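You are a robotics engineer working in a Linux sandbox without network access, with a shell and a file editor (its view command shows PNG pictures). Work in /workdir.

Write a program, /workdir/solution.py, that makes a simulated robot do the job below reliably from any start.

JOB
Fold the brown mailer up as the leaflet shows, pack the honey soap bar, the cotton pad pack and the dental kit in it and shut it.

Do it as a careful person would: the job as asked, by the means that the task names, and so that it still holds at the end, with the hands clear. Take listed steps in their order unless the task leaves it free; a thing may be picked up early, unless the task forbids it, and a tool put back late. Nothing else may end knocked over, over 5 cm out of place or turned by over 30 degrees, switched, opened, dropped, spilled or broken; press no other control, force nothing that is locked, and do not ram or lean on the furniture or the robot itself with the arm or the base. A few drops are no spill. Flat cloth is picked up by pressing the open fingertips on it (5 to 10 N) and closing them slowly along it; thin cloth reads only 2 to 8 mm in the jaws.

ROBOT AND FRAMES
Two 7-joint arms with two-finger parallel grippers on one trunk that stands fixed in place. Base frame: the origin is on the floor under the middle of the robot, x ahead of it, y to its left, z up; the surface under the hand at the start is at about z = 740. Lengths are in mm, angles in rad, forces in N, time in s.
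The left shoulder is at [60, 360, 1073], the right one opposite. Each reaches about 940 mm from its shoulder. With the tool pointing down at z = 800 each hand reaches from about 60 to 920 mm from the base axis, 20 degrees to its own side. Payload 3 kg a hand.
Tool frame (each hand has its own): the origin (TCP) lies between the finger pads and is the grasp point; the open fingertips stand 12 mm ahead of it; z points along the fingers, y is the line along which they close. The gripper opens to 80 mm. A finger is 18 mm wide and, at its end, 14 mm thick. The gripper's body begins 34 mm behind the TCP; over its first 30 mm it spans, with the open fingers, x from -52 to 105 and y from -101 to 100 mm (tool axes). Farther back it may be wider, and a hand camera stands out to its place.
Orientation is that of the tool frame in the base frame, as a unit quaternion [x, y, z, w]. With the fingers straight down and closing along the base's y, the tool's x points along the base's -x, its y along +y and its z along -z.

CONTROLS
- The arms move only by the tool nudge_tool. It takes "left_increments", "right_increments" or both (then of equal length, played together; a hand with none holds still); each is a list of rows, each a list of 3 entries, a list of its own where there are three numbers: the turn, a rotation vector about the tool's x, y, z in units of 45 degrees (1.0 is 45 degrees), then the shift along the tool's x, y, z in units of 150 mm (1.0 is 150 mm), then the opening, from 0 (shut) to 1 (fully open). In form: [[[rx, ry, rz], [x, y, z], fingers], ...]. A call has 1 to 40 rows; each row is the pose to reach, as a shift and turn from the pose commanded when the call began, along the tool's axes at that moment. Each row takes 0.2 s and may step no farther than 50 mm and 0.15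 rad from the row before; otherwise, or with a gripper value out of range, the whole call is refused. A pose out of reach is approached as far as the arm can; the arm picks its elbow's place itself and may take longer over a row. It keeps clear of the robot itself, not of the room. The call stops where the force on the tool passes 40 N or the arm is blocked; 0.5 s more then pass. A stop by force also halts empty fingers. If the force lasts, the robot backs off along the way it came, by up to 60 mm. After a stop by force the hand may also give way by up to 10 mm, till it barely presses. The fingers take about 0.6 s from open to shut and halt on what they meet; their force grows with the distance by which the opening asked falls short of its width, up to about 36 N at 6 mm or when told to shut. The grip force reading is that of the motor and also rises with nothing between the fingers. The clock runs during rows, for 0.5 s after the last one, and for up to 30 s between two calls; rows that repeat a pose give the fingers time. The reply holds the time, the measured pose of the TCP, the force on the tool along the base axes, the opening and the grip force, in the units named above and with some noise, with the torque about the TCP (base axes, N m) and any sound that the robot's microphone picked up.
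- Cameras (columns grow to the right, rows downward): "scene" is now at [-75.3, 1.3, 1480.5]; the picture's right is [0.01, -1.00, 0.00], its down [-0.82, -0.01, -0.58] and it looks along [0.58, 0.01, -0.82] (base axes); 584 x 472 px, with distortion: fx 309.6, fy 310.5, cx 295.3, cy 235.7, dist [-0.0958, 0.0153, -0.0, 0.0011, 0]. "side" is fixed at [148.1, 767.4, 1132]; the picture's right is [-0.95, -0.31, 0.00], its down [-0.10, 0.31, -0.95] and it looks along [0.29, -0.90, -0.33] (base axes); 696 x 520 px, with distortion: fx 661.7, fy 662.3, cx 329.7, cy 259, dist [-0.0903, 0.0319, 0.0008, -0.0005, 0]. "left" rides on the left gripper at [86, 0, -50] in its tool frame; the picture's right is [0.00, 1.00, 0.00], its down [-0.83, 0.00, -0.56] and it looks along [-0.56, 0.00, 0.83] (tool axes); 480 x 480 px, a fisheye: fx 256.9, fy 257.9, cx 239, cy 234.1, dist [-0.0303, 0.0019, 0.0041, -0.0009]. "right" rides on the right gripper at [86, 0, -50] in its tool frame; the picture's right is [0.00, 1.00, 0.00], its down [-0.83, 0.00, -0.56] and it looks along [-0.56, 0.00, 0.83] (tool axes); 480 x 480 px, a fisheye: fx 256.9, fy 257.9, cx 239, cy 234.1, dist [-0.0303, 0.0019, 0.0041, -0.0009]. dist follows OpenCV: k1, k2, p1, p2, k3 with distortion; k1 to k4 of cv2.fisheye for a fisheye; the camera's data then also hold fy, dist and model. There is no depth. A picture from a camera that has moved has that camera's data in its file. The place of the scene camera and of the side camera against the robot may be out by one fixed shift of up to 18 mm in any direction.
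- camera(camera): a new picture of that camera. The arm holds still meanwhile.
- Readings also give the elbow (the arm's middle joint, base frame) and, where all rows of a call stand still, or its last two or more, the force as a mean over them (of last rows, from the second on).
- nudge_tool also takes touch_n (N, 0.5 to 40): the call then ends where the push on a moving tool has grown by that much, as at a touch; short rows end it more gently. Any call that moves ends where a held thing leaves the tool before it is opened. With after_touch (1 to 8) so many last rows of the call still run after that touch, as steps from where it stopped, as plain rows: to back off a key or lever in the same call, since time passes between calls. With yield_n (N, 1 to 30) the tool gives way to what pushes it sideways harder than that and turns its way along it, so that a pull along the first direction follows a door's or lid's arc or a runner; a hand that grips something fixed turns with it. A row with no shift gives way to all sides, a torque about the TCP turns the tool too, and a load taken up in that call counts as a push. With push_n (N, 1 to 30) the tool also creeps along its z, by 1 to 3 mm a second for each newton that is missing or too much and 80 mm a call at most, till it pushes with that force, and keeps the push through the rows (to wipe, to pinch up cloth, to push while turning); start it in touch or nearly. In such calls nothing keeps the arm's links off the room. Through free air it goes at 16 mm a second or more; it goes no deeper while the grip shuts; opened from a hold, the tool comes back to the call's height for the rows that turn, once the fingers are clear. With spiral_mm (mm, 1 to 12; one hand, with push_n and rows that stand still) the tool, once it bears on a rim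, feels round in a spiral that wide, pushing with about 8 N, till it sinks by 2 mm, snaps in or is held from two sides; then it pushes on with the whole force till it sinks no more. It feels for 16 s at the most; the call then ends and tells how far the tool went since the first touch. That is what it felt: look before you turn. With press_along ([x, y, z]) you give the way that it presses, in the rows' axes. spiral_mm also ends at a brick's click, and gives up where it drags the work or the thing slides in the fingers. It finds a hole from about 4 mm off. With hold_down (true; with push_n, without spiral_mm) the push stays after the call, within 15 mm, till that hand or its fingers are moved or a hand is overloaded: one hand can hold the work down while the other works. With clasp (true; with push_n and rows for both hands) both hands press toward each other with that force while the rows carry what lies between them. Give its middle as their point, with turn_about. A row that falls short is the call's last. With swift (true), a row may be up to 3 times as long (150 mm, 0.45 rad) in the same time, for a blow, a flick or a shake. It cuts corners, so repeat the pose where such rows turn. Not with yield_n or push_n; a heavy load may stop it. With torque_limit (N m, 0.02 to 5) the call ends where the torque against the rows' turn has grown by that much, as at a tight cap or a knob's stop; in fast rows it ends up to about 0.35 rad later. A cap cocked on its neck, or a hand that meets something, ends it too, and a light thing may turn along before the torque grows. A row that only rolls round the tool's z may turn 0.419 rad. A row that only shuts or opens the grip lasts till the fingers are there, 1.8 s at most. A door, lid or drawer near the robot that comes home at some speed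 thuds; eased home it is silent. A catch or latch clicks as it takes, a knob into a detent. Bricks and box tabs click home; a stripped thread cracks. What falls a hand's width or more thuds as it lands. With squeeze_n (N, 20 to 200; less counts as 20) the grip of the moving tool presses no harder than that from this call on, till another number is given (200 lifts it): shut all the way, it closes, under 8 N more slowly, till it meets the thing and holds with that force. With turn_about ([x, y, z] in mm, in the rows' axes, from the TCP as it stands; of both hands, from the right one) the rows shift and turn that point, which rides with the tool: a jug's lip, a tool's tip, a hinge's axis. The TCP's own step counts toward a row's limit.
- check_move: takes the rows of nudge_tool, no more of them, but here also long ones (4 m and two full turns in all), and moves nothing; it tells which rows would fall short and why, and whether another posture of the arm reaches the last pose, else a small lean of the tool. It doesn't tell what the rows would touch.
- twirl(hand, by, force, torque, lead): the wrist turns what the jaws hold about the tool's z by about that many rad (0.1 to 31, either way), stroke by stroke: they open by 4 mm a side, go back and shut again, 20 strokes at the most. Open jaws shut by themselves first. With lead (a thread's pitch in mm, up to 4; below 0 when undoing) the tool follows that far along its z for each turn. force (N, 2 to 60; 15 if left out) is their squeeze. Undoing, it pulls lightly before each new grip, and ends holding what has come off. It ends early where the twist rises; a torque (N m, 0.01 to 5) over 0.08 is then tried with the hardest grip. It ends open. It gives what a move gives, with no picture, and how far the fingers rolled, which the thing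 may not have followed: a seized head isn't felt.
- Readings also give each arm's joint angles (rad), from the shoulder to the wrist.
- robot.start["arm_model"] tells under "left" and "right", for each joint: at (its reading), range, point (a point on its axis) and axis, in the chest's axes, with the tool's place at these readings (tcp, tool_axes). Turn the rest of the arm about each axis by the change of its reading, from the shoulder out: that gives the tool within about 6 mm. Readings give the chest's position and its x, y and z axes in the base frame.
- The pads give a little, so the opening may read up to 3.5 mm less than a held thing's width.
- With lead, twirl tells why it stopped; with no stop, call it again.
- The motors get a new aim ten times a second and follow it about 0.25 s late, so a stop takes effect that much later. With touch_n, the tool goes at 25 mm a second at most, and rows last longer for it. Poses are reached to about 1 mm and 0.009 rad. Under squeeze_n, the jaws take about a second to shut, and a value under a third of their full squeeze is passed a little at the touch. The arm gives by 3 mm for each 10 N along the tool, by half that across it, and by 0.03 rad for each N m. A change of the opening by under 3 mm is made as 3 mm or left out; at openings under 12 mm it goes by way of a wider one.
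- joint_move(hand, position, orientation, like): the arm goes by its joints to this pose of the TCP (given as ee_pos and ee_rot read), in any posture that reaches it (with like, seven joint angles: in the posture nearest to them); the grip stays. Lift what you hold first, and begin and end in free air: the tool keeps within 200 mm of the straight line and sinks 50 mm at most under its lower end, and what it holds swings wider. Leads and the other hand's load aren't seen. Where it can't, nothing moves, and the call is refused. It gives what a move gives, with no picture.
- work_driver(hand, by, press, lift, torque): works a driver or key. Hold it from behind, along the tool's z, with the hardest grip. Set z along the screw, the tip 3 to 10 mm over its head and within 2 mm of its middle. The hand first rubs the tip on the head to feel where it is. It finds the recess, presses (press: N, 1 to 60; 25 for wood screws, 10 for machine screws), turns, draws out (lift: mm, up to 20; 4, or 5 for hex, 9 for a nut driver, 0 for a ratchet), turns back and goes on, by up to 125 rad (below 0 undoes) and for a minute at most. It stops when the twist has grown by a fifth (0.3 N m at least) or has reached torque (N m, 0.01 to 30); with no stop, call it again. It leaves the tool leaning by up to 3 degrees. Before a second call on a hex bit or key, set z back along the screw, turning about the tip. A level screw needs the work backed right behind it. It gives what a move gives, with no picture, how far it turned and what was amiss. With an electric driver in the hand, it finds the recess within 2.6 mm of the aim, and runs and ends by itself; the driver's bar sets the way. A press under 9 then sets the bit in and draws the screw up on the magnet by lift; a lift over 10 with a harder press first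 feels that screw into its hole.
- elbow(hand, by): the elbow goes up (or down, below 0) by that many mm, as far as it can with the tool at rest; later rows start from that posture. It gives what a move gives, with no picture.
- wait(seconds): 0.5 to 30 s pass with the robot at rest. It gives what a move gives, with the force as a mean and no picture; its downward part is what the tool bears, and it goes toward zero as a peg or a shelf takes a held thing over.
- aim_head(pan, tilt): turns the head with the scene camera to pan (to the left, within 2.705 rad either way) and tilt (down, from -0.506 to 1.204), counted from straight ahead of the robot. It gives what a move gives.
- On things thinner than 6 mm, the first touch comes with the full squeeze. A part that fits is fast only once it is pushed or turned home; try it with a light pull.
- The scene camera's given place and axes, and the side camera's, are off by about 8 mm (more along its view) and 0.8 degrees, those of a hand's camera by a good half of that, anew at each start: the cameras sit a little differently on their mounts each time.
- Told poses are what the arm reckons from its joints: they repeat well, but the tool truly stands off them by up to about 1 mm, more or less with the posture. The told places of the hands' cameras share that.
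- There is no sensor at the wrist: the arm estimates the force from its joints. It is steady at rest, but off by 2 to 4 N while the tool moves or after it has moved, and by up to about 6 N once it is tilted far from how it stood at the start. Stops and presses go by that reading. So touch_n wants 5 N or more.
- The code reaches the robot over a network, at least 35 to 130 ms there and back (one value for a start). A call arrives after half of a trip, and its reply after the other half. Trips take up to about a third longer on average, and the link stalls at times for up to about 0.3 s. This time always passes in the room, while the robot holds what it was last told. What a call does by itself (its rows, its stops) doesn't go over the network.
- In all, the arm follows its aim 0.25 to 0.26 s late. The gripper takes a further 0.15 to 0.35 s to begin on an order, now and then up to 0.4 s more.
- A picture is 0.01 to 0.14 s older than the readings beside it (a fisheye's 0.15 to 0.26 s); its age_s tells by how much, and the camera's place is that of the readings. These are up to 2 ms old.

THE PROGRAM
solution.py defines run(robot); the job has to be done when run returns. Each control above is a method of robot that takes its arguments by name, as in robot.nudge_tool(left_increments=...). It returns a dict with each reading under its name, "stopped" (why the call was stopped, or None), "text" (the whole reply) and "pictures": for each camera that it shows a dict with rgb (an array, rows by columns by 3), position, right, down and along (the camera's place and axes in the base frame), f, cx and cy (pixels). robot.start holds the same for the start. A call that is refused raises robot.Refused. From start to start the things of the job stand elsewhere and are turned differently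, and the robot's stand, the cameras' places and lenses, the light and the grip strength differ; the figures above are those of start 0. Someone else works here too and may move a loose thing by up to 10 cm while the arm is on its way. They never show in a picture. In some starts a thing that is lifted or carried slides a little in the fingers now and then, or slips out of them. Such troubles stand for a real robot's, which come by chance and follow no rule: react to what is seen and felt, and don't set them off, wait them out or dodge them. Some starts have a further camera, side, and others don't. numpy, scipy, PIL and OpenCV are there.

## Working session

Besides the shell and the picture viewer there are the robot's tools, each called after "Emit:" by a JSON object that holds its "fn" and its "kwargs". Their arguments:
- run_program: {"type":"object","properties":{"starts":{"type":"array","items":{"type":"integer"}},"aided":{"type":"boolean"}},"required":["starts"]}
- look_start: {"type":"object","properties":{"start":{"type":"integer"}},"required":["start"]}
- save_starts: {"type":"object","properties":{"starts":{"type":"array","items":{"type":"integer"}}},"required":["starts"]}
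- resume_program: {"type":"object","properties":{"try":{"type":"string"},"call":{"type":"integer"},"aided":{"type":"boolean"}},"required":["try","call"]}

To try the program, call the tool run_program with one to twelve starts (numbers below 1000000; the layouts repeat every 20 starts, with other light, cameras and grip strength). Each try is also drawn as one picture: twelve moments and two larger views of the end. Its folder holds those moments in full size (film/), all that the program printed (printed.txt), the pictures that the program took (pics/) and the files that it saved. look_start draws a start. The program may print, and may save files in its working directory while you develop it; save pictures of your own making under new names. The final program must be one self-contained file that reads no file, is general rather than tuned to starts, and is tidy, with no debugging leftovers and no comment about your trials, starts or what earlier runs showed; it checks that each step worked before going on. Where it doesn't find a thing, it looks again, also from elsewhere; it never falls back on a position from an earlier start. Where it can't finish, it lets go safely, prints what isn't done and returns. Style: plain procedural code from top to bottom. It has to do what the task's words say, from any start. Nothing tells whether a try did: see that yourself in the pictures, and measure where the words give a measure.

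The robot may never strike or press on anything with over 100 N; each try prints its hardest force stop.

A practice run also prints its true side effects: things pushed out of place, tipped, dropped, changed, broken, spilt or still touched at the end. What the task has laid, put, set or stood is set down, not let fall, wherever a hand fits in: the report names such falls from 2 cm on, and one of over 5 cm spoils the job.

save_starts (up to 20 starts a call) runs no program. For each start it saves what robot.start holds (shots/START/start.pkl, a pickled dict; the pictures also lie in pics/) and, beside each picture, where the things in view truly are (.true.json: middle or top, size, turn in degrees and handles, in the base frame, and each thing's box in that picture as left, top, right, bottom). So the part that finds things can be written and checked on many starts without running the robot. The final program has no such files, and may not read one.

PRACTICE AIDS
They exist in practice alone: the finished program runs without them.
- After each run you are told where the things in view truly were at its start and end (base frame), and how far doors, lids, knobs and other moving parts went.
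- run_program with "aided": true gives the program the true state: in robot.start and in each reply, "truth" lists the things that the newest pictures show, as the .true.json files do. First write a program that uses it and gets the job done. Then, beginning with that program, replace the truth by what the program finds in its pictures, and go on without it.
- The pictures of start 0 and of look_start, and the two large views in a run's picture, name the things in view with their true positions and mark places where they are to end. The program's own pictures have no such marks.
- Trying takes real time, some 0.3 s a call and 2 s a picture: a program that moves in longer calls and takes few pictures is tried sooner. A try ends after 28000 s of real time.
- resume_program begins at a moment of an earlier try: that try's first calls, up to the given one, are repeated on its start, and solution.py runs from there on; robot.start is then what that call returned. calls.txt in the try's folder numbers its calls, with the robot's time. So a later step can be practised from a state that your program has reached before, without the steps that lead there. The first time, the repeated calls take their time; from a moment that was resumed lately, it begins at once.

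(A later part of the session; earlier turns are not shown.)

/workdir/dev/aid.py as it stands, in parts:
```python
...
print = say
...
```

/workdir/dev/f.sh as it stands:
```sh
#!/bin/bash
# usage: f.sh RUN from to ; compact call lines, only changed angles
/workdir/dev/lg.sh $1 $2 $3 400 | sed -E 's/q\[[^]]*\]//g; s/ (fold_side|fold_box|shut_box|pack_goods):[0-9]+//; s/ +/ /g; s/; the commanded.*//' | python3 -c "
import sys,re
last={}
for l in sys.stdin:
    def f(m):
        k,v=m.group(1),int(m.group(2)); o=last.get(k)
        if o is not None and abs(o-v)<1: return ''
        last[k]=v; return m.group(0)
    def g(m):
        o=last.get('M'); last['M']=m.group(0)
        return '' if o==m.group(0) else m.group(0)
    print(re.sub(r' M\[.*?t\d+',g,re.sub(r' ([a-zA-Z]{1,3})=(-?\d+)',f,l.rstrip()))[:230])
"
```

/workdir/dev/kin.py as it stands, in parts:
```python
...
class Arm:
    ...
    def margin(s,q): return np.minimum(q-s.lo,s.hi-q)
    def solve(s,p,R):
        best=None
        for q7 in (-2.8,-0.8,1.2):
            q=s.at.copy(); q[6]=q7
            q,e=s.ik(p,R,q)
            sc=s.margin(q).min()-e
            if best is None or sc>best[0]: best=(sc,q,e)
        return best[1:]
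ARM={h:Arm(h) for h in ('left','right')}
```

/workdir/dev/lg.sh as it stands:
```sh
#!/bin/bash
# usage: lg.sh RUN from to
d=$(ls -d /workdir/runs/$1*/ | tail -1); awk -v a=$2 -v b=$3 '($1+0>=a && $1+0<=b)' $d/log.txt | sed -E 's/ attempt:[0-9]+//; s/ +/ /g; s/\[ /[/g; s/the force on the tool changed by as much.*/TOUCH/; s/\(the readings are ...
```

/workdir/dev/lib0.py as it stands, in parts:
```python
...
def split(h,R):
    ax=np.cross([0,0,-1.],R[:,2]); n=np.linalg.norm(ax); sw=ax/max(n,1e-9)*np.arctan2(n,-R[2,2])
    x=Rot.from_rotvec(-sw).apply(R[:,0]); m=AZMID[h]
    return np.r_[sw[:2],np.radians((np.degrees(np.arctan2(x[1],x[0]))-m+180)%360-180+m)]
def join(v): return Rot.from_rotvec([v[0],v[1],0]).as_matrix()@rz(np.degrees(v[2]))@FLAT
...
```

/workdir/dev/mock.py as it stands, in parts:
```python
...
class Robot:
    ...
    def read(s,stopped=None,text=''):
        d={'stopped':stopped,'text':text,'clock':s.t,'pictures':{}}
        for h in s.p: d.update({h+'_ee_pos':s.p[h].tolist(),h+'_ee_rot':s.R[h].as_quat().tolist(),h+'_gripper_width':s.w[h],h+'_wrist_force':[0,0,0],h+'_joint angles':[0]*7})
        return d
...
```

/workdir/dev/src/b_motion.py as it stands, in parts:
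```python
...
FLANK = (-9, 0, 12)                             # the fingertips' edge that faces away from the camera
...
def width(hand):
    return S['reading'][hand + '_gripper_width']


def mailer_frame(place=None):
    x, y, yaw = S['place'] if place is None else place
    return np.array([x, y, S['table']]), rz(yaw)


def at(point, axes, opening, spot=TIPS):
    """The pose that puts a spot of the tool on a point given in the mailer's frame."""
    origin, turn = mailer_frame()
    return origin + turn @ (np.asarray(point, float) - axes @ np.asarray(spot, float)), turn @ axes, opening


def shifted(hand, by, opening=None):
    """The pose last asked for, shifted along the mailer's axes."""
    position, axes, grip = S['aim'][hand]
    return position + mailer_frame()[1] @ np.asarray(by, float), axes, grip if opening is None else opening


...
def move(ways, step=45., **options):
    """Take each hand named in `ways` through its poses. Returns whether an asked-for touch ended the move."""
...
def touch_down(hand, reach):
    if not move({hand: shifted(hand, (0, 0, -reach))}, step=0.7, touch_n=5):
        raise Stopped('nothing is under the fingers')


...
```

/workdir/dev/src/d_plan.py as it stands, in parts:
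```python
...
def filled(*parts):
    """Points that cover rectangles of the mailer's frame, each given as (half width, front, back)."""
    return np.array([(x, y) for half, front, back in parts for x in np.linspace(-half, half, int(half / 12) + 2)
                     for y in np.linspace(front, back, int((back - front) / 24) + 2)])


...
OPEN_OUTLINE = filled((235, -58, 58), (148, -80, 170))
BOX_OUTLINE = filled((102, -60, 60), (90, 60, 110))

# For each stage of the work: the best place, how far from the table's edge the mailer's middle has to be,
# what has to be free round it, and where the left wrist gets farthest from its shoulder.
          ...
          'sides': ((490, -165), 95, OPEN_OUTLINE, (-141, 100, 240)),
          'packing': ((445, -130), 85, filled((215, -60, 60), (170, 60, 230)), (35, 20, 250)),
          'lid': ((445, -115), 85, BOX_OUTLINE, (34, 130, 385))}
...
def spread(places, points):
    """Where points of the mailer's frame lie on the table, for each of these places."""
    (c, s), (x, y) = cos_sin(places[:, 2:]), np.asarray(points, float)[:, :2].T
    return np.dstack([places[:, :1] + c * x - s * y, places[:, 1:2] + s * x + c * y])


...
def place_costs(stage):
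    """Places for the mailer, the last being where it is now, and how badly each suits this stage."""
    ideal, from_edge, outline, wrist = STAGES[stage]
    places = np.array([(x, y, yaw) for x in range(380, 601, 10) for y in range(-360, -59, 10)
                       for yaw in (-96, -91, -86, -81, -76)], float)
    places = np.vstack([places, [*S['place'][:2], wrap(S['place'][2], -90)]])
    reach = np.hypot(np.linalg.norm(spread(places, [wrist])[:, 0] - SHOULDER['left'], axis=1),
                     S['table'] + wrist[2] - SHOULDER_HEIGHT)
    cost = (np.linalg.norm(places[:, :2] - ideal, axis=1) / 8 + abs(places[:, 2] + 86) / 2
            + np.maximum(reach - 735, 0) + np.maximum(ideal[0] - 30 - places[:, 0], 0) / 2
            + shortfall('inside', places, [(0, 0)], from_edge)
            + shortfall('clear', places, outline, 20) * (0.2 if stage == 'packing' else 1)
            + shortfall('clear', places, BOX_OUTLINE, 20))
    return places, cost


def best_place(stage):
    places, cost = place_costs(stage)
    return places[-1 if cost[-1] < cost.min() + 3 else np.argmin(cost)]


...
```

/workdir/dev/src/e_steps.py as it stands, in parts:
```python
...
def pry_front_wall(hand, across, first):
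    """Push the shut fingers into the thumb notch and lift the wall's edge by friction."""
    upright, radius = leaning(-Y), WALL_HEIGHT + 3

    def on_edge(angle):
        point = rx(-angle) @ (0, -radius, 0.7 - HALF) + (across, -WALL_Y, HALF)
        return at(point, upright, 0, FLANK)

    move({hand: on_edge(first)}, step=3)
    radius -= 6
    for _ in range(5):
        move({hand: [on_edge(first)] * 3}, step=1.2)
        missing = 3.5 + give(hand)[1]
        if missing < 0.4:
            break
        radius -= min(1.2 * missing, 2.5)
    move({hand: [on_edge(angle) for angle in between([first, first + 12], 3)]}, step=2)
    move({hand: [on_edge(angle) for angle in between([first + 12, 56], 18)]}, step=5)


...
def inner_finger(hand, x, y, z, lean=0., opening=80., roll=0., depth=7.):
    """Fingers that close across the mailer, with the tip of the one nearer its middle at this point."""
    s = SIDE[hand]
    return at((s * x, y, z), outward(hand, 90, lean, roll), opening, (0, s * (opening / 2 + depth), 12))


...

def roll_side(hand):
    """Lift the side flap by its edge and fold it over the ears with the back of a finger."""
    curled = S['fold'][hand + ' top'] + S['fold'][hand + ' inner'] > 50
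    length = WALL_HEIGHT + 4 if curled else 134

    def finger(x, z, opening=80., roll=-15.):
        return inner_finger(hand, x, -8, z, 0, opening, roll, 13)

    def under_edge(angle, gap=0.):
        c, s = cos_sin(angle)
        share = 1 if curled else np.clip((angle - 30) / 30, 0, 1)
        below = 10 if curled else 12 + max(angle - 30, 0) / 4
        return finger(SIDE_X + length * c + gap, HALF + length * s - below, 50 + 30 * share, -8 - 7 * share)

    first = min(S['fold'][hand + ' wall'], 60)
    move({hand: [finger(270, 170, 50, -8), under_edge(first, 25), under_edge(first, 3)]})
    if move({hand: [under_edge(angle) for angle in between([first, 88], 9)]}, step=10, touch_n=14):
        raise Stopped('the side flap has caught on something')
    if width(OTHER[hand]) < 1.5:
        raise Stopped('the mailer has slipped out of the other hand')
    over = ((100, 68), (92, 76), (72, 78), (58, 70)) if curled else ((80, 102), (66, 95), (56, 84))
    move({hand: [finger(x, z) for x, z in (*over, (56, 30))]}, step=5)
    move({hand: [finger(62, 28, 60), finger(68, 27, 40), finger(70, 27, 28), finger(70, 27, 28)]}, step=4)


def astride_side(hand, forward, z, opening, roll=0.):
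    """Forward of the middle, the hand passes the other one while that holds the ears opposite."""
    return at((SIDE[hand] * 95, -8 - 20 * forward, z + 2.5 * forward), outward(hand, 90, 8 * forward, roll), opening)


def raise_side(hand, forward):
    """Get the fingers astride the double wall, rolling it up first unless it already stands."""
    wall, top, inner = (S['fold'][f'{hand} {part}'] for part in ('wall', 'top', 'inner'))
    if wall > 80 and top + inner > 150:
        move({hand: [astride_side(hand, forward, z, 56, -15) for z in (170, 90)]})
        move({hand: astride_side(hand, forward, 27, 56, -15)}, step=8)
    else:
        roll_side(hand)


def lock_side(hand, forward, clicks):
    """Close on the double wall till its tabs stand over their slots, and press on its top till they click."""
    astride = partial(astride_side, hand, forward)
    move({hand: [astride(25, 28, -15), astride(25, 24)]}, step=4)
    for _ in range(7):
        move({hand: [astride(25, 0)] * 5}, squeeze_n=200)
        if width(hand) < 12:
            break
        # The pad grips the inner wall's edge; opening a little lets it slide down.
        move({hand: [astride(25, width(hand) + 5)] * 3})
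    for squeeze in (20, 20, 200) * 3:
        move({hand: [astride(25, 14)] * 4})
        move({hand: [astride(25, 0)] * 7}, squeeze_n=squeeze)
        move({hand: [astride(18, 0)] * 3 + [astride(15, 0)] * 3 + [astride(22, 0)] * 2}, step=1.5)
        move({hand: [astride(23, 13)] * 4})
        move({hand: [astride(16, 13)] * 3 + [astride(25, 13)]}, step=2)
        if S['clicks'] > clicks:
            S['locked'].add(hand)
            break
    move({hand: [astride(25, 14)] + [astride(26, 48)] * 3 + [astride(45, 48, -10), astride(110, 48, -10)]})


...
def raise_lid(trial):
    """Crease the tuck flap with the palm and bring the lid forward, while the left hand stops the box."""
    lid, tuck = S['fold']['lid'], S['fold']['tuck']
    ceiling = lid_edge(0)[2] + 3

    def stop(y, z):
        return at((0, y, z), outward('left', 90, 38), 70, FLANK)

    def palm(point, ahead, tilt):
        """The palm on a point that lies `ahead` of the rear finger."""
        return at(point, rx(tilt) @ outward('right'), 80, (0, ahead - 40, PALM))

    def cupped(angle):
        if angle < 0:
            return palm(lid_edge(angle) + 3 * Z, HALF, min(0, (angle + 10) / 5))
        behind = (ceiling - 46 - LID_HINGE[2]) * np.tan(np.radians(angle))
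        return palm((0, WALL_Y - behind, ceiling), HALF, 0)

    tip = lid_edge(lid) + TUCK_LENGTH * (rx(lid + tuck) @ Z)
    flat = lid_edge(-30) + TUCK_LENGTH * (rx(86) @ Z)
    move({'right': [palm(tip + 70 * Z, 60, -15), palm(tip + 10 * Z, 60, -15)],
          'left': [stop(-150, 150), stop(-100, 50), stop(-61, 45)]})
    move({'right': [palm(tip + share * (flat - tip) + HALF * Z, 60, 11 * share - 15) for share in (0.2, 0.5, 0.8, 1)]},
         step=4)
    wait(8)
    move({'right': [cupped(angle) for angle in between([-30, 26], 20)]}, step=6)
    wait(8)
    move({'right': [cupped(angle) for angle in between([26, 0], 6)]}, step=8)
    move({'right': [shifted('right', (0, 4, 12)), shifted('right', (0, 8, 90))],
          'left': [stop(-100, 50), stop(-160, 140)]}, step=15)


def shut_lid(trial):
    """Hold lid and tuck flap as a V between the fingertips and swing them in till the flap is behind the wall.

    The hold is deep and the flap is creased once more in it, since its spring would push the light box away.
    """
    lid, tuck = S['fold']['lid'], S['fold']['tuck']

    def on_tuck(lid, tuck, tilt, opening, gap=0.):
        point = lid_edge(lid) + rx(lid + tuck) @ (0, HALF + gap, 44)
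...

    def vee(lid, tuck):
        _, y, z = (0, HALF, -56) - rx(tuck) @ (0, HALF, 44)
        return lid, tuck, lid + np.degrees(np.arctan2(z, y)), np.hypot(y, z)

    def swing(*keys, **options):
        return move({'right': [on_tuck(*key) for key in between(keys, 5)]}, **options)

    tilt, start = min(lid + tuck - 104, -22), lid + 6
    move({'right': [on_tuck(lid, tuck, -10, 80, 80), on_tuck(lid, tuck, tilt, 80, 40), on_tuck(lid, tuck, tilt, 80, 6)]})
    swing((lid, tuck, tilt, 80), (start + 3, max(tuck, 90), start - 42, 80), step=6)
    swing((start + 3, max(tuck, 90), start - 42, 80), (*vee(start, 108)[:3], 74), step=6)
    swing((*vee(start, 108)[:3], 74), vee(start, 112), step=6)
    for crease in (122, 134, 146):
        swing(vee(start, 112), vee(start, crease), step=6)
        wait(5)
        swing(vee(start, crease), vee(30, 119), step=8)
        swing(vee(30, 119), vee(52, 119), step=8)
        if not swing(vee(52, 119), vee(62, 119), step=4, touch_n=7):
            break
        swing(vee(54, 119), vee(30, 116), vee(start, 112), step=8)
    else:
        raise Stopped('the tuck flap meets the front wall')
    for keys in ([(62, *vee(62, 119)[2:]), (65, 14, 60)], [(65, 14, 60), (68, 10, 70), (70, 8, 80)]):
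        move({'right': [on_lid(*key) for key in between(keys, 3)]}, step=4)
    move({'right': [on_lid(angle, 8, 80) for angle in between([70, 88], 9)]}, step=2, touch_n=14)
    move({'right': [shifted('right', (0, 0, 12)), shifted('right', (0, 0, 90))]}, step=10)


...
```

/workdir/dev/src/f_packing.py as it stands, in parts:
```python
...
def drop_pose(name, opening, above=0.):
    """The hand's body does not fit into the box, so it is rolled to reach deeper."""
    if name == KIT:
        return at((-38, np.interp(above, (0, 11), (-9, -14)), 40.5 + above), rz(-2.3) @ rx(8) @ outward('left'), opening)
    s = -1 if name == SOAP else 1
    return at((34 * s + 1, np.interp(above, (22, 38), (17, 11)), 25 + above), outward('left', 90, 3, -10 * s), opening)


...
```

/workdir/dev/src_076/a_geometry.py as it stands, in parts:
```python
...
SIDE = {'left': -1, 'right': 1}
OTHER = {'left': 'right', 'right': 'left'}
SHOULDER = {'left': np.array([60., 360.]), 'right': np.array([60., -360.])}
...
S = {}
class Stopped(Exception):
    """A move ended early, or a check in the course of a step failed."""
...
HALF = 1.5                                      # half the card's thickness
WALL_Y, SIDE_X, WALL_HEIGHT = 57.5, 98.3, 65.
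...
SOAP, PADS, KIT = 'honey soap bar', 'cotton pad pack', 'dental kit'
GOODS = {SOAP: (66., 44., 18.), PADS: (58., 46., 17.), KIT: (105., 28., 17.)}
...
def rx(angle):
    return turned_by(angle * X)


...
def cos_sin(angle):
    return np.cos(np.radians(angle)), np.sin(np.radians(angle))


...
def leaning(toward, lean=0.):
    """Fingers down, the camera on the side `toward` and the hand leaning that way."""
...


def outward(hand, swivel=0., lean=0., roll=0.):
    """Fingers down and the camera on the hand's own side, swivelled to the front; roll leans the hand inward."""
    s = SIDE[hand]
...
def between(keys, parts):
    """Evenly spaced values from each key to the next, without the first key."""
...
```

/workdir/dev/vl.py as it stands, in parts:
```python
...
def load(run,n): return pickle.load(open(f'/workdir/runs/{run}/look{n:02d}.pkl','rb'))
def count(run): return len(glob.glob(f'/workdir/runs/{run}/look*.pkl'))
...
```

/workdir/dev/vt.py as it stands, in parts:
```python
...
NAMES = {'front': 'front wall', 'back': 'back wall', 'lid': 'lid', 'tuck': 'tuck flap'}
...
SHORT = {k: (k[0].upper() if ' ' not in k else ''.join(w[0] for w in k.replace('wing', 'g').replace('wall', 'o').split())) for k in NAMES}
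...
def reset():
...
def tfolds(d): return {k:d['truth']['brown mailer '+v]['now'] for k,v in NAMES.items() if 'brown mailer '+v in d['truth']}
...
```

View /workdir/pics/zoom.png

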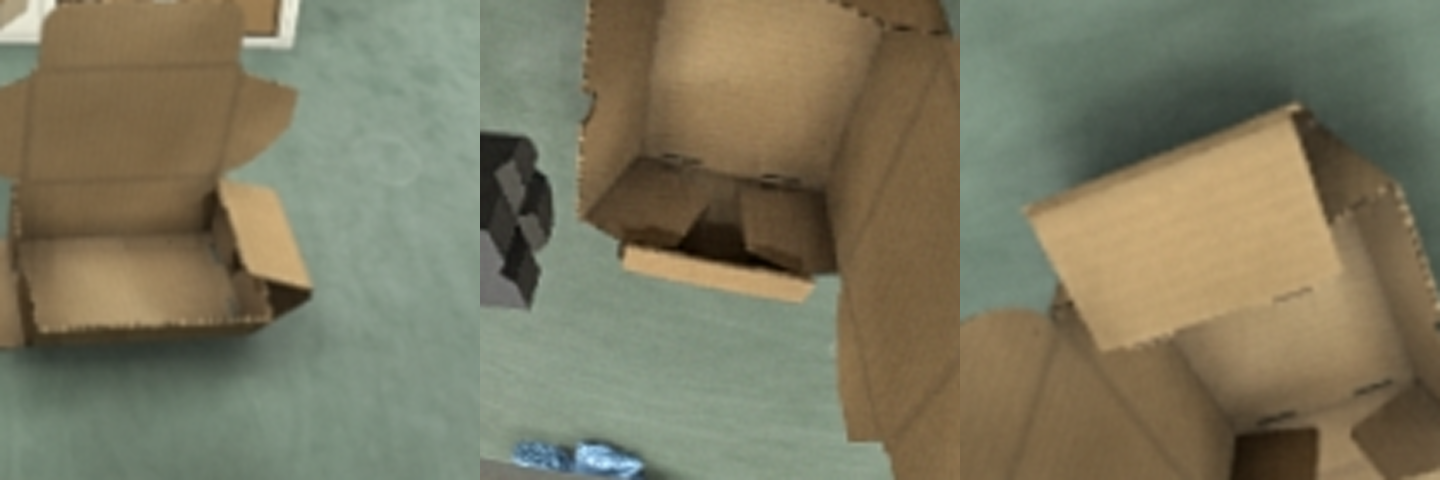

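```bash
cd /workdir; python3 - <<'E'
import sys; sys.path.insert(0,'/workdir/dev')
from vt import *
for k in (8,9,10,11):
    d=pickle.load(open(f'/workdir/runs/078_start69/look{k:02d}.pkl','rb'))
    print(k,'stale',[SHORT[n] for n,v in NAMES.items() if 'brown mailer '+v not in d['fresh']])
    print('  T',{SHORT[k]:round(v) for k,v in tfolds(d).items()})
    print('  V',{SHORT[k]:round(d['S']['fold'][k]) for k in NAMES})
E
dev/f.sh 078_start69 186 215
```

```text
8 stale ['F', 'B', 'L', 'T', 'lo']
  T {'F': 68, 'B': 68, 'L': -1, 'T': 0, 'lfe': 93, 'lbe': 93, 'lo': 0, 'lt': 0, 'li': 0, 'lg': -1, 'rfe': 92, 'rbe': 94, 'ro': 30, 'rt': 0, 'ri': 0, 'rg': -1}
  V {'F': 69, 'B': 68, 'L': -1, 'T': -1, 'lfe': 93, 'lbe': 94, 'lo': 1, 'lt': -1, 'li': 0, 'lg': -2, 'rfe': 94, 'rbe': 96, 'ro': 32, 'rt': -4, 'ri': 1, 'rg': -2}
9 stale ['F', 'B', 'L', 'lo', 'rbe']
  T {'F': 87, 'B': 91, 'L': -1, 'T': 0, 'lfe': 87, 'lbe': 88, 'lo': 0, 'lt': 0, 'li': 0, 'lg': -1, 'rfe': 90, 'rbe': 89, 'ro': 51, 'rt': 41, 'ri': 68, 'rg': -1}
  V {'F': 69, 'B': 80, 'L': -1, 'T': 0, 'lfe': 86, 'lbe': 89, 'lo': 1, 'lt': -1, 'li': -1, 'lg': -2, 'rfe': 92, 'rbe': 92, 'ro': 51, 'rt': 46, 'ri': 62, 'rg': -3}
10 stale ['F', 'B', 'rfe', 'rbe', 'ro']
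  T {'F': 64, 'B': 85, 'L': -1, 'T': 0, 'lfe': 93, 'lbe': 93, 'lo': 0, 'lt': 0, 'li': 0, 'lg': -1, 'rfe': 84, 'rbe': 94, 'ro': 52, 'rt': 40, 'ri': 66, 'rg': -1}
  V {'F': 65, 'B': 80, 'L': -2, 'T': 0, 'lfe': 93, 'lbe': 94, 'lo': 1, 'lt': -1, 'li': 0, 'lg': -3, 'rfe': 89, 'rbe': 95, 'ro': 51, 'rt': 49, 'ri': 59, 'rg': -2}
11 stale ['F', 'B', 'L', 'lo', 'rbe']
  T {'F': 68, 'B': 70, 'L': -1, 'T': 0, 'lfe': 93, 'lbe': 93, 'lo': 0, 'lt': 0, 'li': 0, 'lg': -1, 'rfe': 87, 'rbe': 94, 'ro': 51, 'rt': 40, 'ri': 66, 'rg': -1}
  V {'F': 69, 'B': 70, 'L': -1, 'T': 0, 'lfe': 93, 'lbe': 94, 'lo': 1, 'lt': -1, 'li': -1, 'lg': -2, 'rfe': 89, 'rbe': 94, 'ro': 50, 'rt': 48, 'ri': 58, 'rg': -3}
186 t533 lock_side:1160 |l [-99 1 8] F[2 0 8] w2.9 |r [94 -30 26] F[0 1 4] w13.5 F=87 B=91 lfe=87 lbe=88 rfe=90 rbe=90 ro=90 rt=68 ri=109 M[498, -189, 741] y-84 t0
187 t536 lock_side:1161 |l [-99 1 8] F[3 1 8] w2.9 |r [94 -30 27] F[-1 1 1] w13.5 M[498, -190, 742] y-84 t0
188 t539 lock_side:1165 |l [-99 0 8] F[2 -1 10] w2.8 |r [95 -29 113] F[2 1 0] w48 lfe=88 ro=52 rt=41 ri=68 M[497, -189, 742] y-85 t0
189 t542 release_ears:1102 |l [-150 0 89] F[2 0 1] w40 |r [95 -29 112] F[2 0 0] w48 lfe=87 rbe=89 ro=51 M[497, -189, 741] y-85 t0
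190 t545 views_from:611 look:620 look:1628
194 t550 settle:298
195 t554 take_wall:829 |r [67 -67 35] F[1 0 2] w56 F=68 B=79 ro=42 rt=42 ri=71 M[497, -190, 741] y-84 t0
196 t556 take_wall:830 |r [67 -67 35] F[1 0 3] w2.8 F=78 B=77 M[495, -191, 742] y-85 t0
197 t557 take_wall:833 |r [68 -59 36] F[-1 -1 4] w2.8 F=90 B=76 ro=41 rt=43 ri=74 M[496, -192, 741] y-85 t0
198 t559 press_wall:837 |r [68 -58 36] F[1 -1 12] w2.8 F=91 M[496, -192, 741] y-84 t0
199 t563 clamp_ears:1092 |l [-100 11 22] F[3 0 0] w40 |r [68 -58 36] F[1 -2 12] w2.8
200 t565 clamp_ears:1093 |l [-99 10 16] F[1 -3 6] w40 |r [68 -58 36] F[1 -1 12] w2.8 lbe=89
201 t567 clamp_ears:1094 |l [-99 -2 8] F[3 -3 6] w40 |r [68 -58 36] F[1 -1 11] w2.8
202 t569 clamp_ears:1095 |l [-98 -1 8] F[3 -3 8] w3.0 |r [68 -58 36] F[1 -1 11] w2.8 lfe=84 lbe=84 M[497, -192, 741] y-85 t0
203 t573 release_wall:842 |l [-98 -1 9] F[1 -3 10] w3.0 |r [68 -83 112] F[2 1 -1] w56 F=88 B=89 rt=41 ri=68 M[496, -192, 741] y-85 t0
204 t578 roll_side:1121 raise_side:1143 |l [-98 -1 9] F[1 -3 9] w3.0 |r [196 -9 31] F[2 1 0] w80 ro=48
205 t580 roll_side:1122 raise_side:1143 |l [-98 -1 9] F[1 -2 8] w3.0 |r [153 -9 46] F[6 -2 1] w79 rbe=90 ro=90 M[496, -191, 742] y-85 t0
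206 t586 roll_side:1127 raise_side:1143 |l [-104 5 8] F[-9 5 6] w3.9 |r [114 -7 25] F[22 -1 22] w78 F=89 B=90 lfe=104 lbe=118 rfe=113 rbe=113 ro=91 M[493, -156, 741] y-86 t0
207 t587 roll_side:1128 raise_side:1143 |l [-100 1 8] F[-1 2 7] w3.6 |r [98 -10 19] F[6 0 1] w27 F=82 B=89 lfe=100 lbe=119 rfe=92 rbe=97 M[490, -160, 741] y-86 t0
208 t590 lock_side:1149 |l [-102 2 8] F[-6 2 10] w3.5 |r [99 -30 32] F[16 -4 17] w22 F=68 lfe=93 lbe=120 rfe=96 rbe=116 rt=40 M[487, -157, 741] y-88 t0
209 t592 lock_side:1151 |l [-100 1 8] F[-2 1 7] w3.3 |r [95 -30 29] F[1 -2 8] w0.0 lbe=119 rbe=94 ro=88 rt=44 ri=62 M[488, -159, 741] y-88 t0
210 t595 lock_side:1157 |l [-101 2 8] F[-4 2 8] w3.3 |r [97 -30 28] F[6 -3 3] w13.0 rbe=108 ro=91 rt=40 M[488, -158, 742] y-88 t0
211 t597 lock_side:1158 |l [-100 1 7] F[-1 1 7] w3.3 |r [94 -30 29] F[2 0 2] w0.0 B=90 lbe=118 rfe=92 rbe=94 ro=89 rt=41 M[488, -160, 741] y-88 t0
212 t601 lock_side:1159 |l [-100 1 7] F[-1 1 6] w3.3 |r [94 -30 28] F[3 -3 14] w0.0 rfe=91 ro=88 rt=49
213 t603 lock_side:1160 |l [-101 2 8] F[-3 0 6] w3.2 |r [97 -29 28] F[9 -2 12] w11.7 lbe=119 rfe=97 rbe=108 ro=91 rt=45 M[489, -159, 741] y-87 t0
214 t606 lock_side:1161 |l [-101 2 8] F[-3 0 6] w3.2 |r [97 -30 28] F[8 -1 5] w11.7 rfe=98 rbe=111 rt=47
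215 t607 lock_side:1157 |l [-101 2 7] F[-3 0 7] w3.2 |r [98 -30 28] F[10 -1 5] w13.0 rfe=97 rt=45
```

```bash
cd /workdir; cat > dev/t_clamp.py <<'E'
import glob,re,sys
for f in sorted(sum((glob.glob(f'/workdir/runs/{r}_*/log.txt') for r in sys.argv[1:]),[])):
    L=[l for l in open(f) if not l.startswith(('##','good'))]
    g=lambda l,k:(re.search(r' %s=(-?\d+)'%k,l) or [0,'0'])[1]
    idx=[i for i,l in enumerate(L) if 'clamp_ears' in l]
    if not idx: continue
    i=idx[0]; out=[]
    for l in L[i+1:i+9]:
        m=re.search(r'\|l \[ *(-?\d+) +(-?\d+) +(-?\d+)\] F\[ *(-?\d+) +(-?\d+) +(-?\d+)',l)
        out.append(f"{g(l,'F')}/{g(l,'B')}"+(f"(y{m[2]} z{m[3]} f{m[5]},{m[6]})" if len(out) in (1,3,6) else ''))
    print(f.split('/')[-2][1:].replace('_start',':'),' '.join(out))
E
python3 dev/t_clamp.py 075 077 078
```

```text
75:20 91/69 91/92(y0 z7 f1,3) 91/92 88/91(y0 z8 f-2,8) 88/91 88/91 88/91(y1 z8 f-1,8) 89/91
75:21 91/69 91/69(y1 z7 f2,7) 91/91 88/90(y-1 z9 f0,11) 89/90 89/90 89/90(y-1 z8 f0,11) 89/90
75:24 91/69 91/90(y0 z8 f3,3) 91/90 89/88(y-1 z9 f1,8) 89/88 89/88 89/88(y0 z9 f1,8) 90/88
75:29 91/68 91/92(y-1 z8 f-2,5) 91/92 84/91(y-1 z9 f-2,10) 84/91 84/91 84/90(y0 z9 f-3,10) 85/90
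75:31 91/69 91/92(y0 z8 f2,6) 91/91 88/90(y-1 z9 f-1,8) 88/90 88/90 88/91(y0 z8 f-1,10) 88/91
75:33 91/69 91/92(y0 z8 f3,7) 91/92 88/90(y0 z9 f-2,10) 88/91 88/91 88/91(y0 z8 f-2,10) 89/91
75:35 91/69 91/92(y1 z8 f4,6) 91/92 87/90(y0 z9 f-2,10) 87/90 87/90 87/90(y0 z9 f-1,11) 88/90
75:36 91/69 91/87(y-1 z8 f4,4) 91/87 90/87(y-1 z8 f-1,8) 90/87 90/87 90/87(y-1 z8 f1,9) 90/87
75:39 91/69 91/92(y0 z8 f-1,2) 91/91 88/90(y-1 z9 f-1,7) 88/90 88/90 88/90(y-1 z9 f-1,6) 89/90
77:23 91/69 91/92(y0 z7 f2,5) 91/91 89/90(y0 z9 f-2,9) 89/90 89/90 89/90(y0 z8 f-3,8) 90/90
77:25 91/69 91/87(y0 z8 f5,6) 91/86 90/86(y-2 z8 f-1,9) 90/86 90/86 90/86(y-1 z8 f0,10) 90/86
77:27 91/68 91/92(y1 z8 f1,3) 91/92 88/90(y0 z9 f-2,9) 88/90 88/91 88/91(y1 z9 f-3,8) 89/91
77:28 91/69 91/92(y0 z8 f3,2) 91/92 88/90(y0 z9 f-2,9) 88/90 88/90 88/90(y1 z9 f-1,8) 89/90
77:32 91/68 91/68(y0 z8 f4,4) 91/92 88/91(y0 z8 f0,8) 88/91 88/91 88/91(y0 z8 f1,8) 89/91
77:34 91/70 91/70(y1 z8 f6,8) 91/92 88/91(y0 z8 f-1,7) 88/91 88/91 88/91(y0 z8 f-2,8) 88/91
77:37 91/68 91/92(y1 z8 f2,4) 91/91 88/89(y0 z9 f-1,10) 88/89 88/89 88/89(y1 z9 f1,9) 88/89
77:41 91/69 91/89(y0 z8 f2,4) 91/88 89/87(y-2 z9 f-1,9) 89/87 89/87 90/87(y-1 z9 f-1,9) 90/87
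77:42 91/69 91/88(y0 z8 f3,6) 91/88 90/87(y-1 z8 f-2,8) 90/87 90/87 89/87(y-1 z8 f0,9) 89/87
78:60 91/69 91/69(y0 z7 f5,6) 91/91 88/90(y-1 z9 f-2,12) 88/90 88/90 88/90(y0 z8 f-2,10) 88/90
78:61 91/69 91/92(y-1 z7 f4,6) 91/92 88/90(y-1 z9 f1,12) 88/90 88/90 88/90(y0 z9 f2,11) 89/90
78:62 91/69 91/69(y0 z7 f2,6) 91/69 88/90(y0 z8 f-1,10) 88/90 88/90 88/90(y0 z8 f-1,10) 89/90
78:64 91/70 91/70(y0 z8 f2,4) 91/92 85/90(y-1 z9 f1,10) 85/90 85/90 85/90(y0 z9 f1,10) 85/90
78:65 91/69 91/69(y1 z8 f4,4) 91/91 88/90(y0 z8 f0,11) 89/91 89/91 89/91(y0 z8 f-1,9) 89/91
78:66 91/69 91/92(y0 z8 f2,4) 91/92 86/91(y-1 z9 f-1,8) 86/91 86/91 86/91(y0 z8 f0,7) 87/91
78:69 91/68 91/92(y-1 z8 f1,6) 91/92 88/91(y0 z9 f-1,8) 88/91 88/91 88/91(y0 z8 f-1,8) 88/91
78:70 91/69 91/92(y1 z8 f4,5) 91/92 84/90(y1 z9 f2,11) 84/90 84/90 84/90(y2 z9 f2,10) 84/90
78:71 91/69 91/92(y0 z8 f3,3) 91/92 84/90(y0 z9 f0,12) 84/90 84/90 84/90(y1 z9 f2,10) 85/90
78:73 91/70 91/92(y0 z8 f0,7) 91/92 88/91(y0 z9 f-1,10) 88/91 88/91 88/91(y1 z8 f-2,10) 89/91
78:75 91/69 91/92(y0 z7 f5,5) 91/92 89/91(y0 z8 f-1,8) 89/91 89/91 89/91(y0 z8 f0,8) 89/91
78:76 91/70 91/92(y1 z8 f2,4) 91/91 86/90(y0 z9 f-2,8) 86/90 86/90 86/90(y0 z9 f-2,8) 86/90
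```

```bash
cd /workdir
cat > dev/t_reach.py <<'E'
import sys; sys.path.insert(0,'/workdir/dev')
from vt import *
from kin import *
reset(); a=ARM['left']
for name,wr in ((SOAP,(-34,20,250)),(PADS,(35,20,250)),(KIT,(-38,-30,270))):
  for x in (420,480):
    for y in range(-200,-480,-10):
        S['place']=np.array([x,y,-86.]); worst=0;q4=9
        for above in (0,110):
            p,R,_=drop_pose(name,0,above); q,e=a.solve(p,R); worst=max(worst,e); q4=min(q4,a.margin(q)[3])
        if worst>2: break
    r=np.hypot(np.linalg.norm(spread(S['place'][None],[wr])[0,0]-SHOULDER['left']),740+wr[2]-1073)
    print(name,x,y,round(r),np.round(q,2))
E
python3 dev/t_reach.py
```

```text
honey soap bar 420 -360 786 [ 1.1  1.3 -0.1  0.4 -0.1  1.6  1.2]
honey soap bar 480 -320 784 [ 1.   1.2  0.1  0.6 -0.2  1.5  1.1]
cotton pad pack 420 -360 849 [ 1.1  1.2 -0.   0.7  0.   1.1  1.2]
cotton pad pack 480 -330 852 [ 1.   1.3  0.1  0.6 -0.   1.1  1.1]
dental kit 420 -420 815 [ 1.2  1.3 -0.   0.5 -0.1  1.3 -0.3]
dental kit 480 -390 815 [ 1.1  1.2  0.1  0.6 -0.2  1.3 -0.4]
```

```bash
cd /workdir; python3 - <<'E'
import re
p='dev/src/d_plan.py'; s=open(p).read()
s=s.replace("""BOX_OUTLINE = filled((102, -60, 60), (90, 60, 110))
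""","""BOX_OUTLINE = filled((102, -60, 60), (90, 60, 110))
PICKING_ROOM = filled((180, -60, 150), (130, 150, 230)) - (45, 0)
""")
s=s.replace("""'packing': ((445, -130), 85, filled((215, -60, 60), (170, 60, 230)), (35, 20, 250)),""","""'packing': ((445, -130), 85, PICKING_ROOM, (-34, 20, 250)),""")
s=s.replace("(0.2 if stage == 'packing' else 1)","(0.3 if stage == 'packing' else 1)")
open(p,'w').write(s)
E
cat > dev/t_place.py <<'E'
import sys; sys.path.insert(0,'/workdir/dev')
from vt import *
seen={}
for r in sorted(glob.glob('/workdir/runs/07[789]_start*')+glob.glob('/workdir/runs/08*_start*')):
    n=int(r.split('start')[1])%20
    if os.path.exists(r+'/look02.pkl'): seen[n]=r
for n in sorted(seen):
    d=pickle.load(open(seen[n]+'/look02.pkl','rb')); reset(); S.update(d['S']); out=f'{n:2d}'
    for st in ('swing','sides','packing','lid'):
        pl,c=place_costs(st); S['place']=best_place(st); out+=f' {st} {S["place"].round().astype(int)} c{c.min():.0f}'
        if st=='packing':
            o,R=mailer_frame(); out+=' X'+','.join(f"{(R.T@(np.array(d['truth'][g]['centre'])-o))[0]:.0f}" for g in GOODS if g in d['truth'])
    print(re.sub(' +',' ',out) if (re:=__import__('re')) else 0)
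E
python3 dev/t_place.py
```

```text
 0 swing [ 420 -170 -86] c7 sides [ 500 -190 -86] c3 packing [ 440 -180 -86] c7 X-319,-390,-454 lid [ 440 -120 -86] c1
 1 swing [ 430 -200 -86] c5 sides [ 490 -200 -86] c4 packing [ 440 -190 -86] c8 X-441,-379,-324 lid [ 440 -120 -86] c1
 2 swing [ 420 -280 -86] c20 sides [ 520 -250 -86] c11 packing [ 440 -250 -86] c15 X-332,-332,-332 lid [ 440 -130 -86] c2
 3 swing [ 450 -190 -86] c3 sides [ 500 -220 -76] c12 packing [ 490 -250 -86] c21 X-314,-312,-310 lid [ 470 -130 -86] c33
 4 swing [ 430 -190 -86] c4 sides [ 460 -210 -81] c9 packing [ 460 -260 -86] c16 X-381,-353,-329 lid [ 440 -130 -86] c2
 5 swing [ 450 -170 -86] c1 sides [ 490 -170 -86] c1 packing [ 440 -160 -86] c4 X-418,-375,-338 lid [ 440 -120 -86] c1
 6 swing [ 450 -170 -86] c1 sides [ 490 -170 -86] c1 packing [ 490 -170 -86] c6 X-312,-388,-458 lid [ 440 -120 -86] c1
 7 swing [ 440 -240 -86] c10 sides [ 500 -240 -86] c9 packing [ 500 -240 -86] c14 X-468,-392,-323 lid [ 440 -120 -86] c1
 8 swing [ 450 -190 -86] c3 sides [ 490 -190 -86] c3 packing [ 490 -190 -86] c8 X-339,-338,-338 lid [ 440 -120 -86] c1
 9 swing [ 450 -190 -86] c3 sides [ 490 -190 -86] c3 packing [ 440 -180 -86] c6 X-439,-378,-322 lid [ 440 -120 -86] c1
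10 swing [ 450 -170 -86] c1 sides [ 490 -170 -86] c1 packing [ 440 -130 -86] c1 X-418,-426,-433 lid [ 440 -130 -86] c1
11 swing [ 450 -180 -86] c2 sides [ 490 -180 -86] c2 packing [ 440 -180 -86] c6 X-317,-327,-336 lid [ 440 -120 -86] c1
12 swing [ 420 -130 -86] c9 sides [ 490 -170 -86] c1 packing [ 440 -130 -86] c1 X-352,-384,-412 lid [ 440 -130 -86] c1
13 swing [ 420 -170 -86] c7 sides [ 490 -170 -86] c1 packing [ 440 -130 -86] c1 X-341,-396,-446 lid [ 440 -130 -86] c1
14 swing [ 450 -170 -86] c1 sides [ 480 -170 -86] c1 packing [ 480 -170 -86] c6 X-422,-367,-318 lid [ 440 -120 -86] c1
15 swing [ 450 -230 -86] c8 sides [ 490 -230 -86] c8 packing [ 490 -230 -86] c11 X-346,-363,-378 lid [ 440 -120 -86] c1
16 swing [ 430 -300 -81] c20 sides [ 480 -300 -86] c17 packing [ 430 -290 -86] c20 X-452,-370,-296 lid [ 420 -170 -81] c11
17 swing [ 450 -210 -86] c6 sides [ 490 -210 -86] c6 packing [ 490 -210 -86] c9 X-374,-357,-342 lid [ 440 -120 -86] c1
```

```bash
cd /workdir; cp -r dev/src dev/src_078; python3 - <<'E'
p='dev/src/e_steps.py'; s=open(p).read()
def rep(a,b):
    global s
    assert s.count(a)==1,(s.count(a),a)
    s=s.replace(a,b)
rep("""    upright, radius = leaning(-Y), WALL_HEIGHT + 3

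    def on_edge(angle):
        point = rx(-angle) @ (0, -radius, 0.7 - HALF) + (across, -WALL_Y, HALF)
        return at(point, upright, 0, FLANK)
""","""    radius = WALL_HEIGHT + 3

    def on_edge(angle):
        point = rx(-angle) @ (0, -radius, 0.7 - HALF) + (across, -WALL_Y, HALF)
        return at(point, leaning(-Y, np.interp(angle, (20, 50), (0, 8))), 0, FLANK)
""")
a=s.index("def roll_side(hand):"); b=s.index("def astride_side(")
s=s[:a]+'''def roll_side(hand):
    """Lift the flat side flap by its edge and fold it over the ears with the back of a finger."""
    def finger(x, z, opening=80., roll=-15.):
        return inner_finger(hand, x, -8, z, 0, opening, roll, 13)

    def under_edge(angle, gap=0.):
        (c, s), share = cos_sin(angle), np.clip((angle - 40) / 25, 0, 1)
        below = np.interp(angle, (25, 50, 88), (15, 13, 26))
        return finger(SIDE_X + 134 * c + gap, HALF + 134 * s - below, 50 + 30 * share, -8 - 7 * share)

    first = min(S['fold'][hand + ' wall'] - 4, 50)
    move({hand: [finger(270, 170, 50, -8), under_edge(first, 25), under_edge(first, 1)]})
    move({hand: [under_edge(angle) for angle in between([first, 52], 5)]}, step=10)
    if move({hand: [under_edge(angle) for angle in between([52, 88], 7)]}, step=10, touch_n=14):
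        raise Stopped('the side flap has caught on something')
    if width(OTHER[hand]) < 1.5:
        raise Stopped('the mailer has slipped out of the other hand')
    move({hand: [finger(x, z) for x, z in ((80, 102), (66, 95), (56, 84), (56, 30))]}, step=5)
    move({hand: [finger(62, 28, 60), finger(68, 27, 40), finger(70, 27, 28), finger(70, 27, 28)]}, step=4)


def curl_side(hand):
    """Stand up a side flap that is curled already: one finger pushes its outer wall, the other its inner wall."""
    def fingers(x, z, opening=70., roll=-40.):
        return at((SIDE[hand] * x, -8, z), outward(hand, 90, 0, roll), opening, (0, -SIDE[hand] * opening / 2, 12))

    move({hand: [fingers(220, 140), fingers(170, 34)]})
    keys = ((102, 45), (102, 35, 52, -28), (104, 26, 42, -22), (109, 17, 28, -15))
    if move({hand: [fingers(*key) for key in keys]}, step=5, touch_n=16):
        raise Stopped('the side flap has caught on something')


'''+s[b:]
rep("""        move({hand: astride_side(hand, forward, 27, 56, -15)}, step=8)
    else:
""","""        move({hand: astride_side(hand, forward, 27, 56, -15)}, step=8)
    elif top + inner > 50:
        curl_side(hand)
    else:
""")
rep("for squeeze in (20, 20, 200) * 3:","for squeeze in (20, 20, 200, 20):")
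rep("""'left': [stop(-150, 150), stop(-100, 50), stop(-61, 45)]})""","""'left': [stop(-85, 160), stop(-85, 50), stop(-61, 45)]})""")
rep("""'left': [stop(-100, 50), stop(-160, 140)]}, step=15)""","""'left': [stop(-85, 50), stop(-95, 150)]}, step=15)""")
a=s.index("def shut_lid(trial):"); b=s.index("    lid, tuck = S['fold']['lid'], S['fold']['tuck']\n\n    def on_tuck")
s=s[:a]+'''def steady_box():
    """Press on the outer edge of the left wall, clear of the wing that comes down inside it."""
    def on_rim(out, up):
        return at((-SIDE_X - 3 - out, 0, WALL_HEIGHT + up), outward('left', 0, 40), 64)

    move({'left': [on_rim(70, 80), on_rim(0, 30), on_rim(0, 7)]})
    touch_down('left', 14)
    move({'left': [shifted('left', (0, 0, -3))] * 3})


def shut_lid(trial):
    """Hold lid and tuck flap as a V between the fingertips and swing them in till the flap is behind the wall.

    The flap's spring would push the light box away, so the left hand steadies the box meanwhile.
    """
'''+s[b:]
rep("""    tilt, start = min(lid + tuck - 104, -22), lid + 6
""","""    tilt, start = lid + tuck - 104, min(lid + 6, 46)
    steady_box()
    steadying = S['aim']['left']
""")
rep("""        swing(vee(54, 119), vee(30, 116), vee(start, 112), step=8)
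    else:
        raise Stopped('the tuck flap meets the front wall')
""","""        move({'left': [steadying] * 3})
        swing(vee(54, 119), vee(30, 116), vee(start, 112), step=8)
    else:
        raise Stopped('the tuck flap meets the front wall')
    move({'left': [shifted('left', (0, 0, 10)), shifted('left', (-70, 0, 80))]}, step=20)
""")
open(p,'w').write(s)
E
grep -n "def shut_lid" -A52 dev/src/e_steps.py | tail -28; cat dev/mock.py | head -50
```

```text
519-    move({'right': [on_tuck(lid, tuck, -10, 80, 80), on_tuck(lid, tuck, tilt, 80, 40), on_tuck(lid, tuck, tilt, 80, 6)]})
520-    swing((lid, tuck, tilt, 80), (start + 3, max(tuck, 90), start - 42, 80), step=6)
521-    swing((start + 3, max(tuck, 90), start - 42, 80), (*vee(start, 108)[:3], 74), step=6)
522-    swing((*vee(start, 108)[:3], 74), vee(start, 112), step=6)
523-    for crease in (122, 134, 146):
524-        swing(vee(start, 112), vee(start, crease), step=6)
525-        wait(5)
526-        swing(vee(start, crease), vee(30, 119), step=8)
527-        swing(vee(30, 119), vee(52, 119), step=8)
528-        if not swing(vee(52, 119), vee(62, 119), step=4, touch_n=7):
529-            break
530-        move({'left': [steadying] * 3})
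531-        swing(vee(54, 119), vee(30, 116), vee(start, 112), step=8)
532-    else:
533-        raise Stopped('the tuck flap meets the front wall')
534-    move({'left': [shifted('left', (0, 0, 10)), shifted('left', (-70, 0, 80))]}, step=20)
535-    for keys in ([(62, *vee(62, 119)[2:]), (65, 14, 60)], [(65, 14, 60), (68, 10, 70), (70, 8, 80)]):
536-        move({'right': [on_lid(*key) for key in between(keys, 3)]}, step=4)
537-    move({'right': [on_lid(angle, 8, 80) for angle in between([70, 88], 9)]}, step=2, touch_n=14)
538-    move({'right': [shifted('right', (0, 0, 12)), shifted('right', (0, 0, 90))]}, step=10)
539-
540-
541-def press_lid(trial):
542-    """Press on the lid's front edge; the fingertips' height tells whether it lies flush."""
543-    axes = outward('right', 90)
544-    move({'right': [at((0, -42, 160), axes, 60), at((0, -42, lid_edge(S['fold']['lid'])[2] + 10), axes, 60)]})
545-    move({'right': at((0, -42, LID_HINGE[2] - 5 - 3 * trial), axes, 60)}, step=1.5, touch_n=12 + 6 * trial)
546-    wait(8)
"""runs solution.py against a fake robot that replays the pictures of an earlier run: catches plain errors"""
import sys,os,pickle,glob; import numpy as np
from scipy.spatial.transform import Rotation as R
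run=sys.argv[1] if len(sys.argv)>1 else '075_start24'
L=[pickle.load(open(f,'rb')) for f in sorted(glob.glob(f'/workdir/runs/{run}/look*.pkl'))]
G={}; exec(compile(open('/workdir/solution.py').read(),'solution.py','exec'),G); os.makedirs('/tmp/mock',exist_ok=True); os.chdir('/tmp/mock')
def stack():
    f=sys._getframe(); out=[]
    while f: out.append(f); f=f.f_back
    return out
class Robot:
    class Refused(Exception): pass
    def __init__(s):
        s.p={'left':np.array([521.,256,1082]),'right':np.array([598.,-184,1019])}; s.R={h:R.from_quat([0,1,0,0]) for h in s.p}; s.w={h:80. for h in s.p}; s.t=0; s.n=0; s.cur=L[1]; s.start=s.read()
    def read(s,stopped=None,text=''):
        d={'stopped':stopped,'text':text,'clock':s.t,'pictures':{}}
        for h in s.p: d.update({h+'_ee_pos':s.p[h].tolist(),h+'_ee_rot':s.R[h].as_quat().tolist(),h+'_gripper_width':s.w[h],h+'_wrist_force':[0,0,0],h+'_joint angles':[0]*7})
        return d
    def step(s):
        fr=[f for f in stack() if f.f_code.co_name=='repeat']
        if fr: s.what=fr[0].f_locals['what']; s.cur=next((d for d in L if d['what']==s.what),s.cur)
    def nudge_tool(s,**k):
        names=[f.f_code.co_name for f in stack()]
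        if 'look' not in names and 'take_good' not in names: s.step()
        for h in s.p:
            rows=k.get(h+'_increments')
            if not rows: continue
            a=np.array([[0]*6]+[r[0]+r[1] for r in rows]); assert len(rows)<=40 and np.linalg.norm(np.diff(a[:,3:],axis=0),axis=1).max()*150<=50
            rr=R.from_rotvec(a[:,:3]*np.pi/4); assert (rr[:-1].inv()*rr[1:]).magnitude().max()<=0.15
            s.p[h]=s.p[h]+s.R[h].apply(a[-1,3:]*150); s.R[h]=s.R[h]*rr[-1]; s.t+=0.2*len(rows)
            name=next((f.f_locals['name'] for f in stack() if f.f_code.co_name=='pack'),None)
            s.w[h]=max(rows[-1][2]*80,G['GOODS'][name][name==G['KIT']] if name else 3)
        if 'touch_down' in names:
            for h in s.p:
                if k.get(h+'_increments'): s.p[h][2]=755.4
            return s.read('by as much as')
        return s.read(text='heard: click' if 'lock_side' in names else '')
    def wait(s,seconds): s.t+=seconds; return s.read()
    def joint_move(s,hand,position,orientation,like): s.p[hand]=np.array(position); s.R[hand]=R.from_quat(orientation); return s.read()
    def camera(s,camera):
        fr={f.f_code.co_name:f for f in stack()}
        if 'survey' in fr: v=L[0]['views'][s.n]; s.n+=1
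        elif 'take_good' in fr: v=next(d for d in L if d['what']=='hover '+fr['take_good'].f_locals['name'])['views'][0]
        else: v=next(v for v in s.cur['views'] if v['name']==camera)
        v=dict(v); v['right'],v['down'],v['along']=v['told axes'].T
        return {'pictures':{camera:v},'text':''}
G['well_placed']=lambda s:True
_l=G['look']
def look(o=()):
    m=ROB.cur['truth']['brown mailer']; G['S']['place']=np.array([*m['centre'][:2],m['yaw']],float); _l(o)
```

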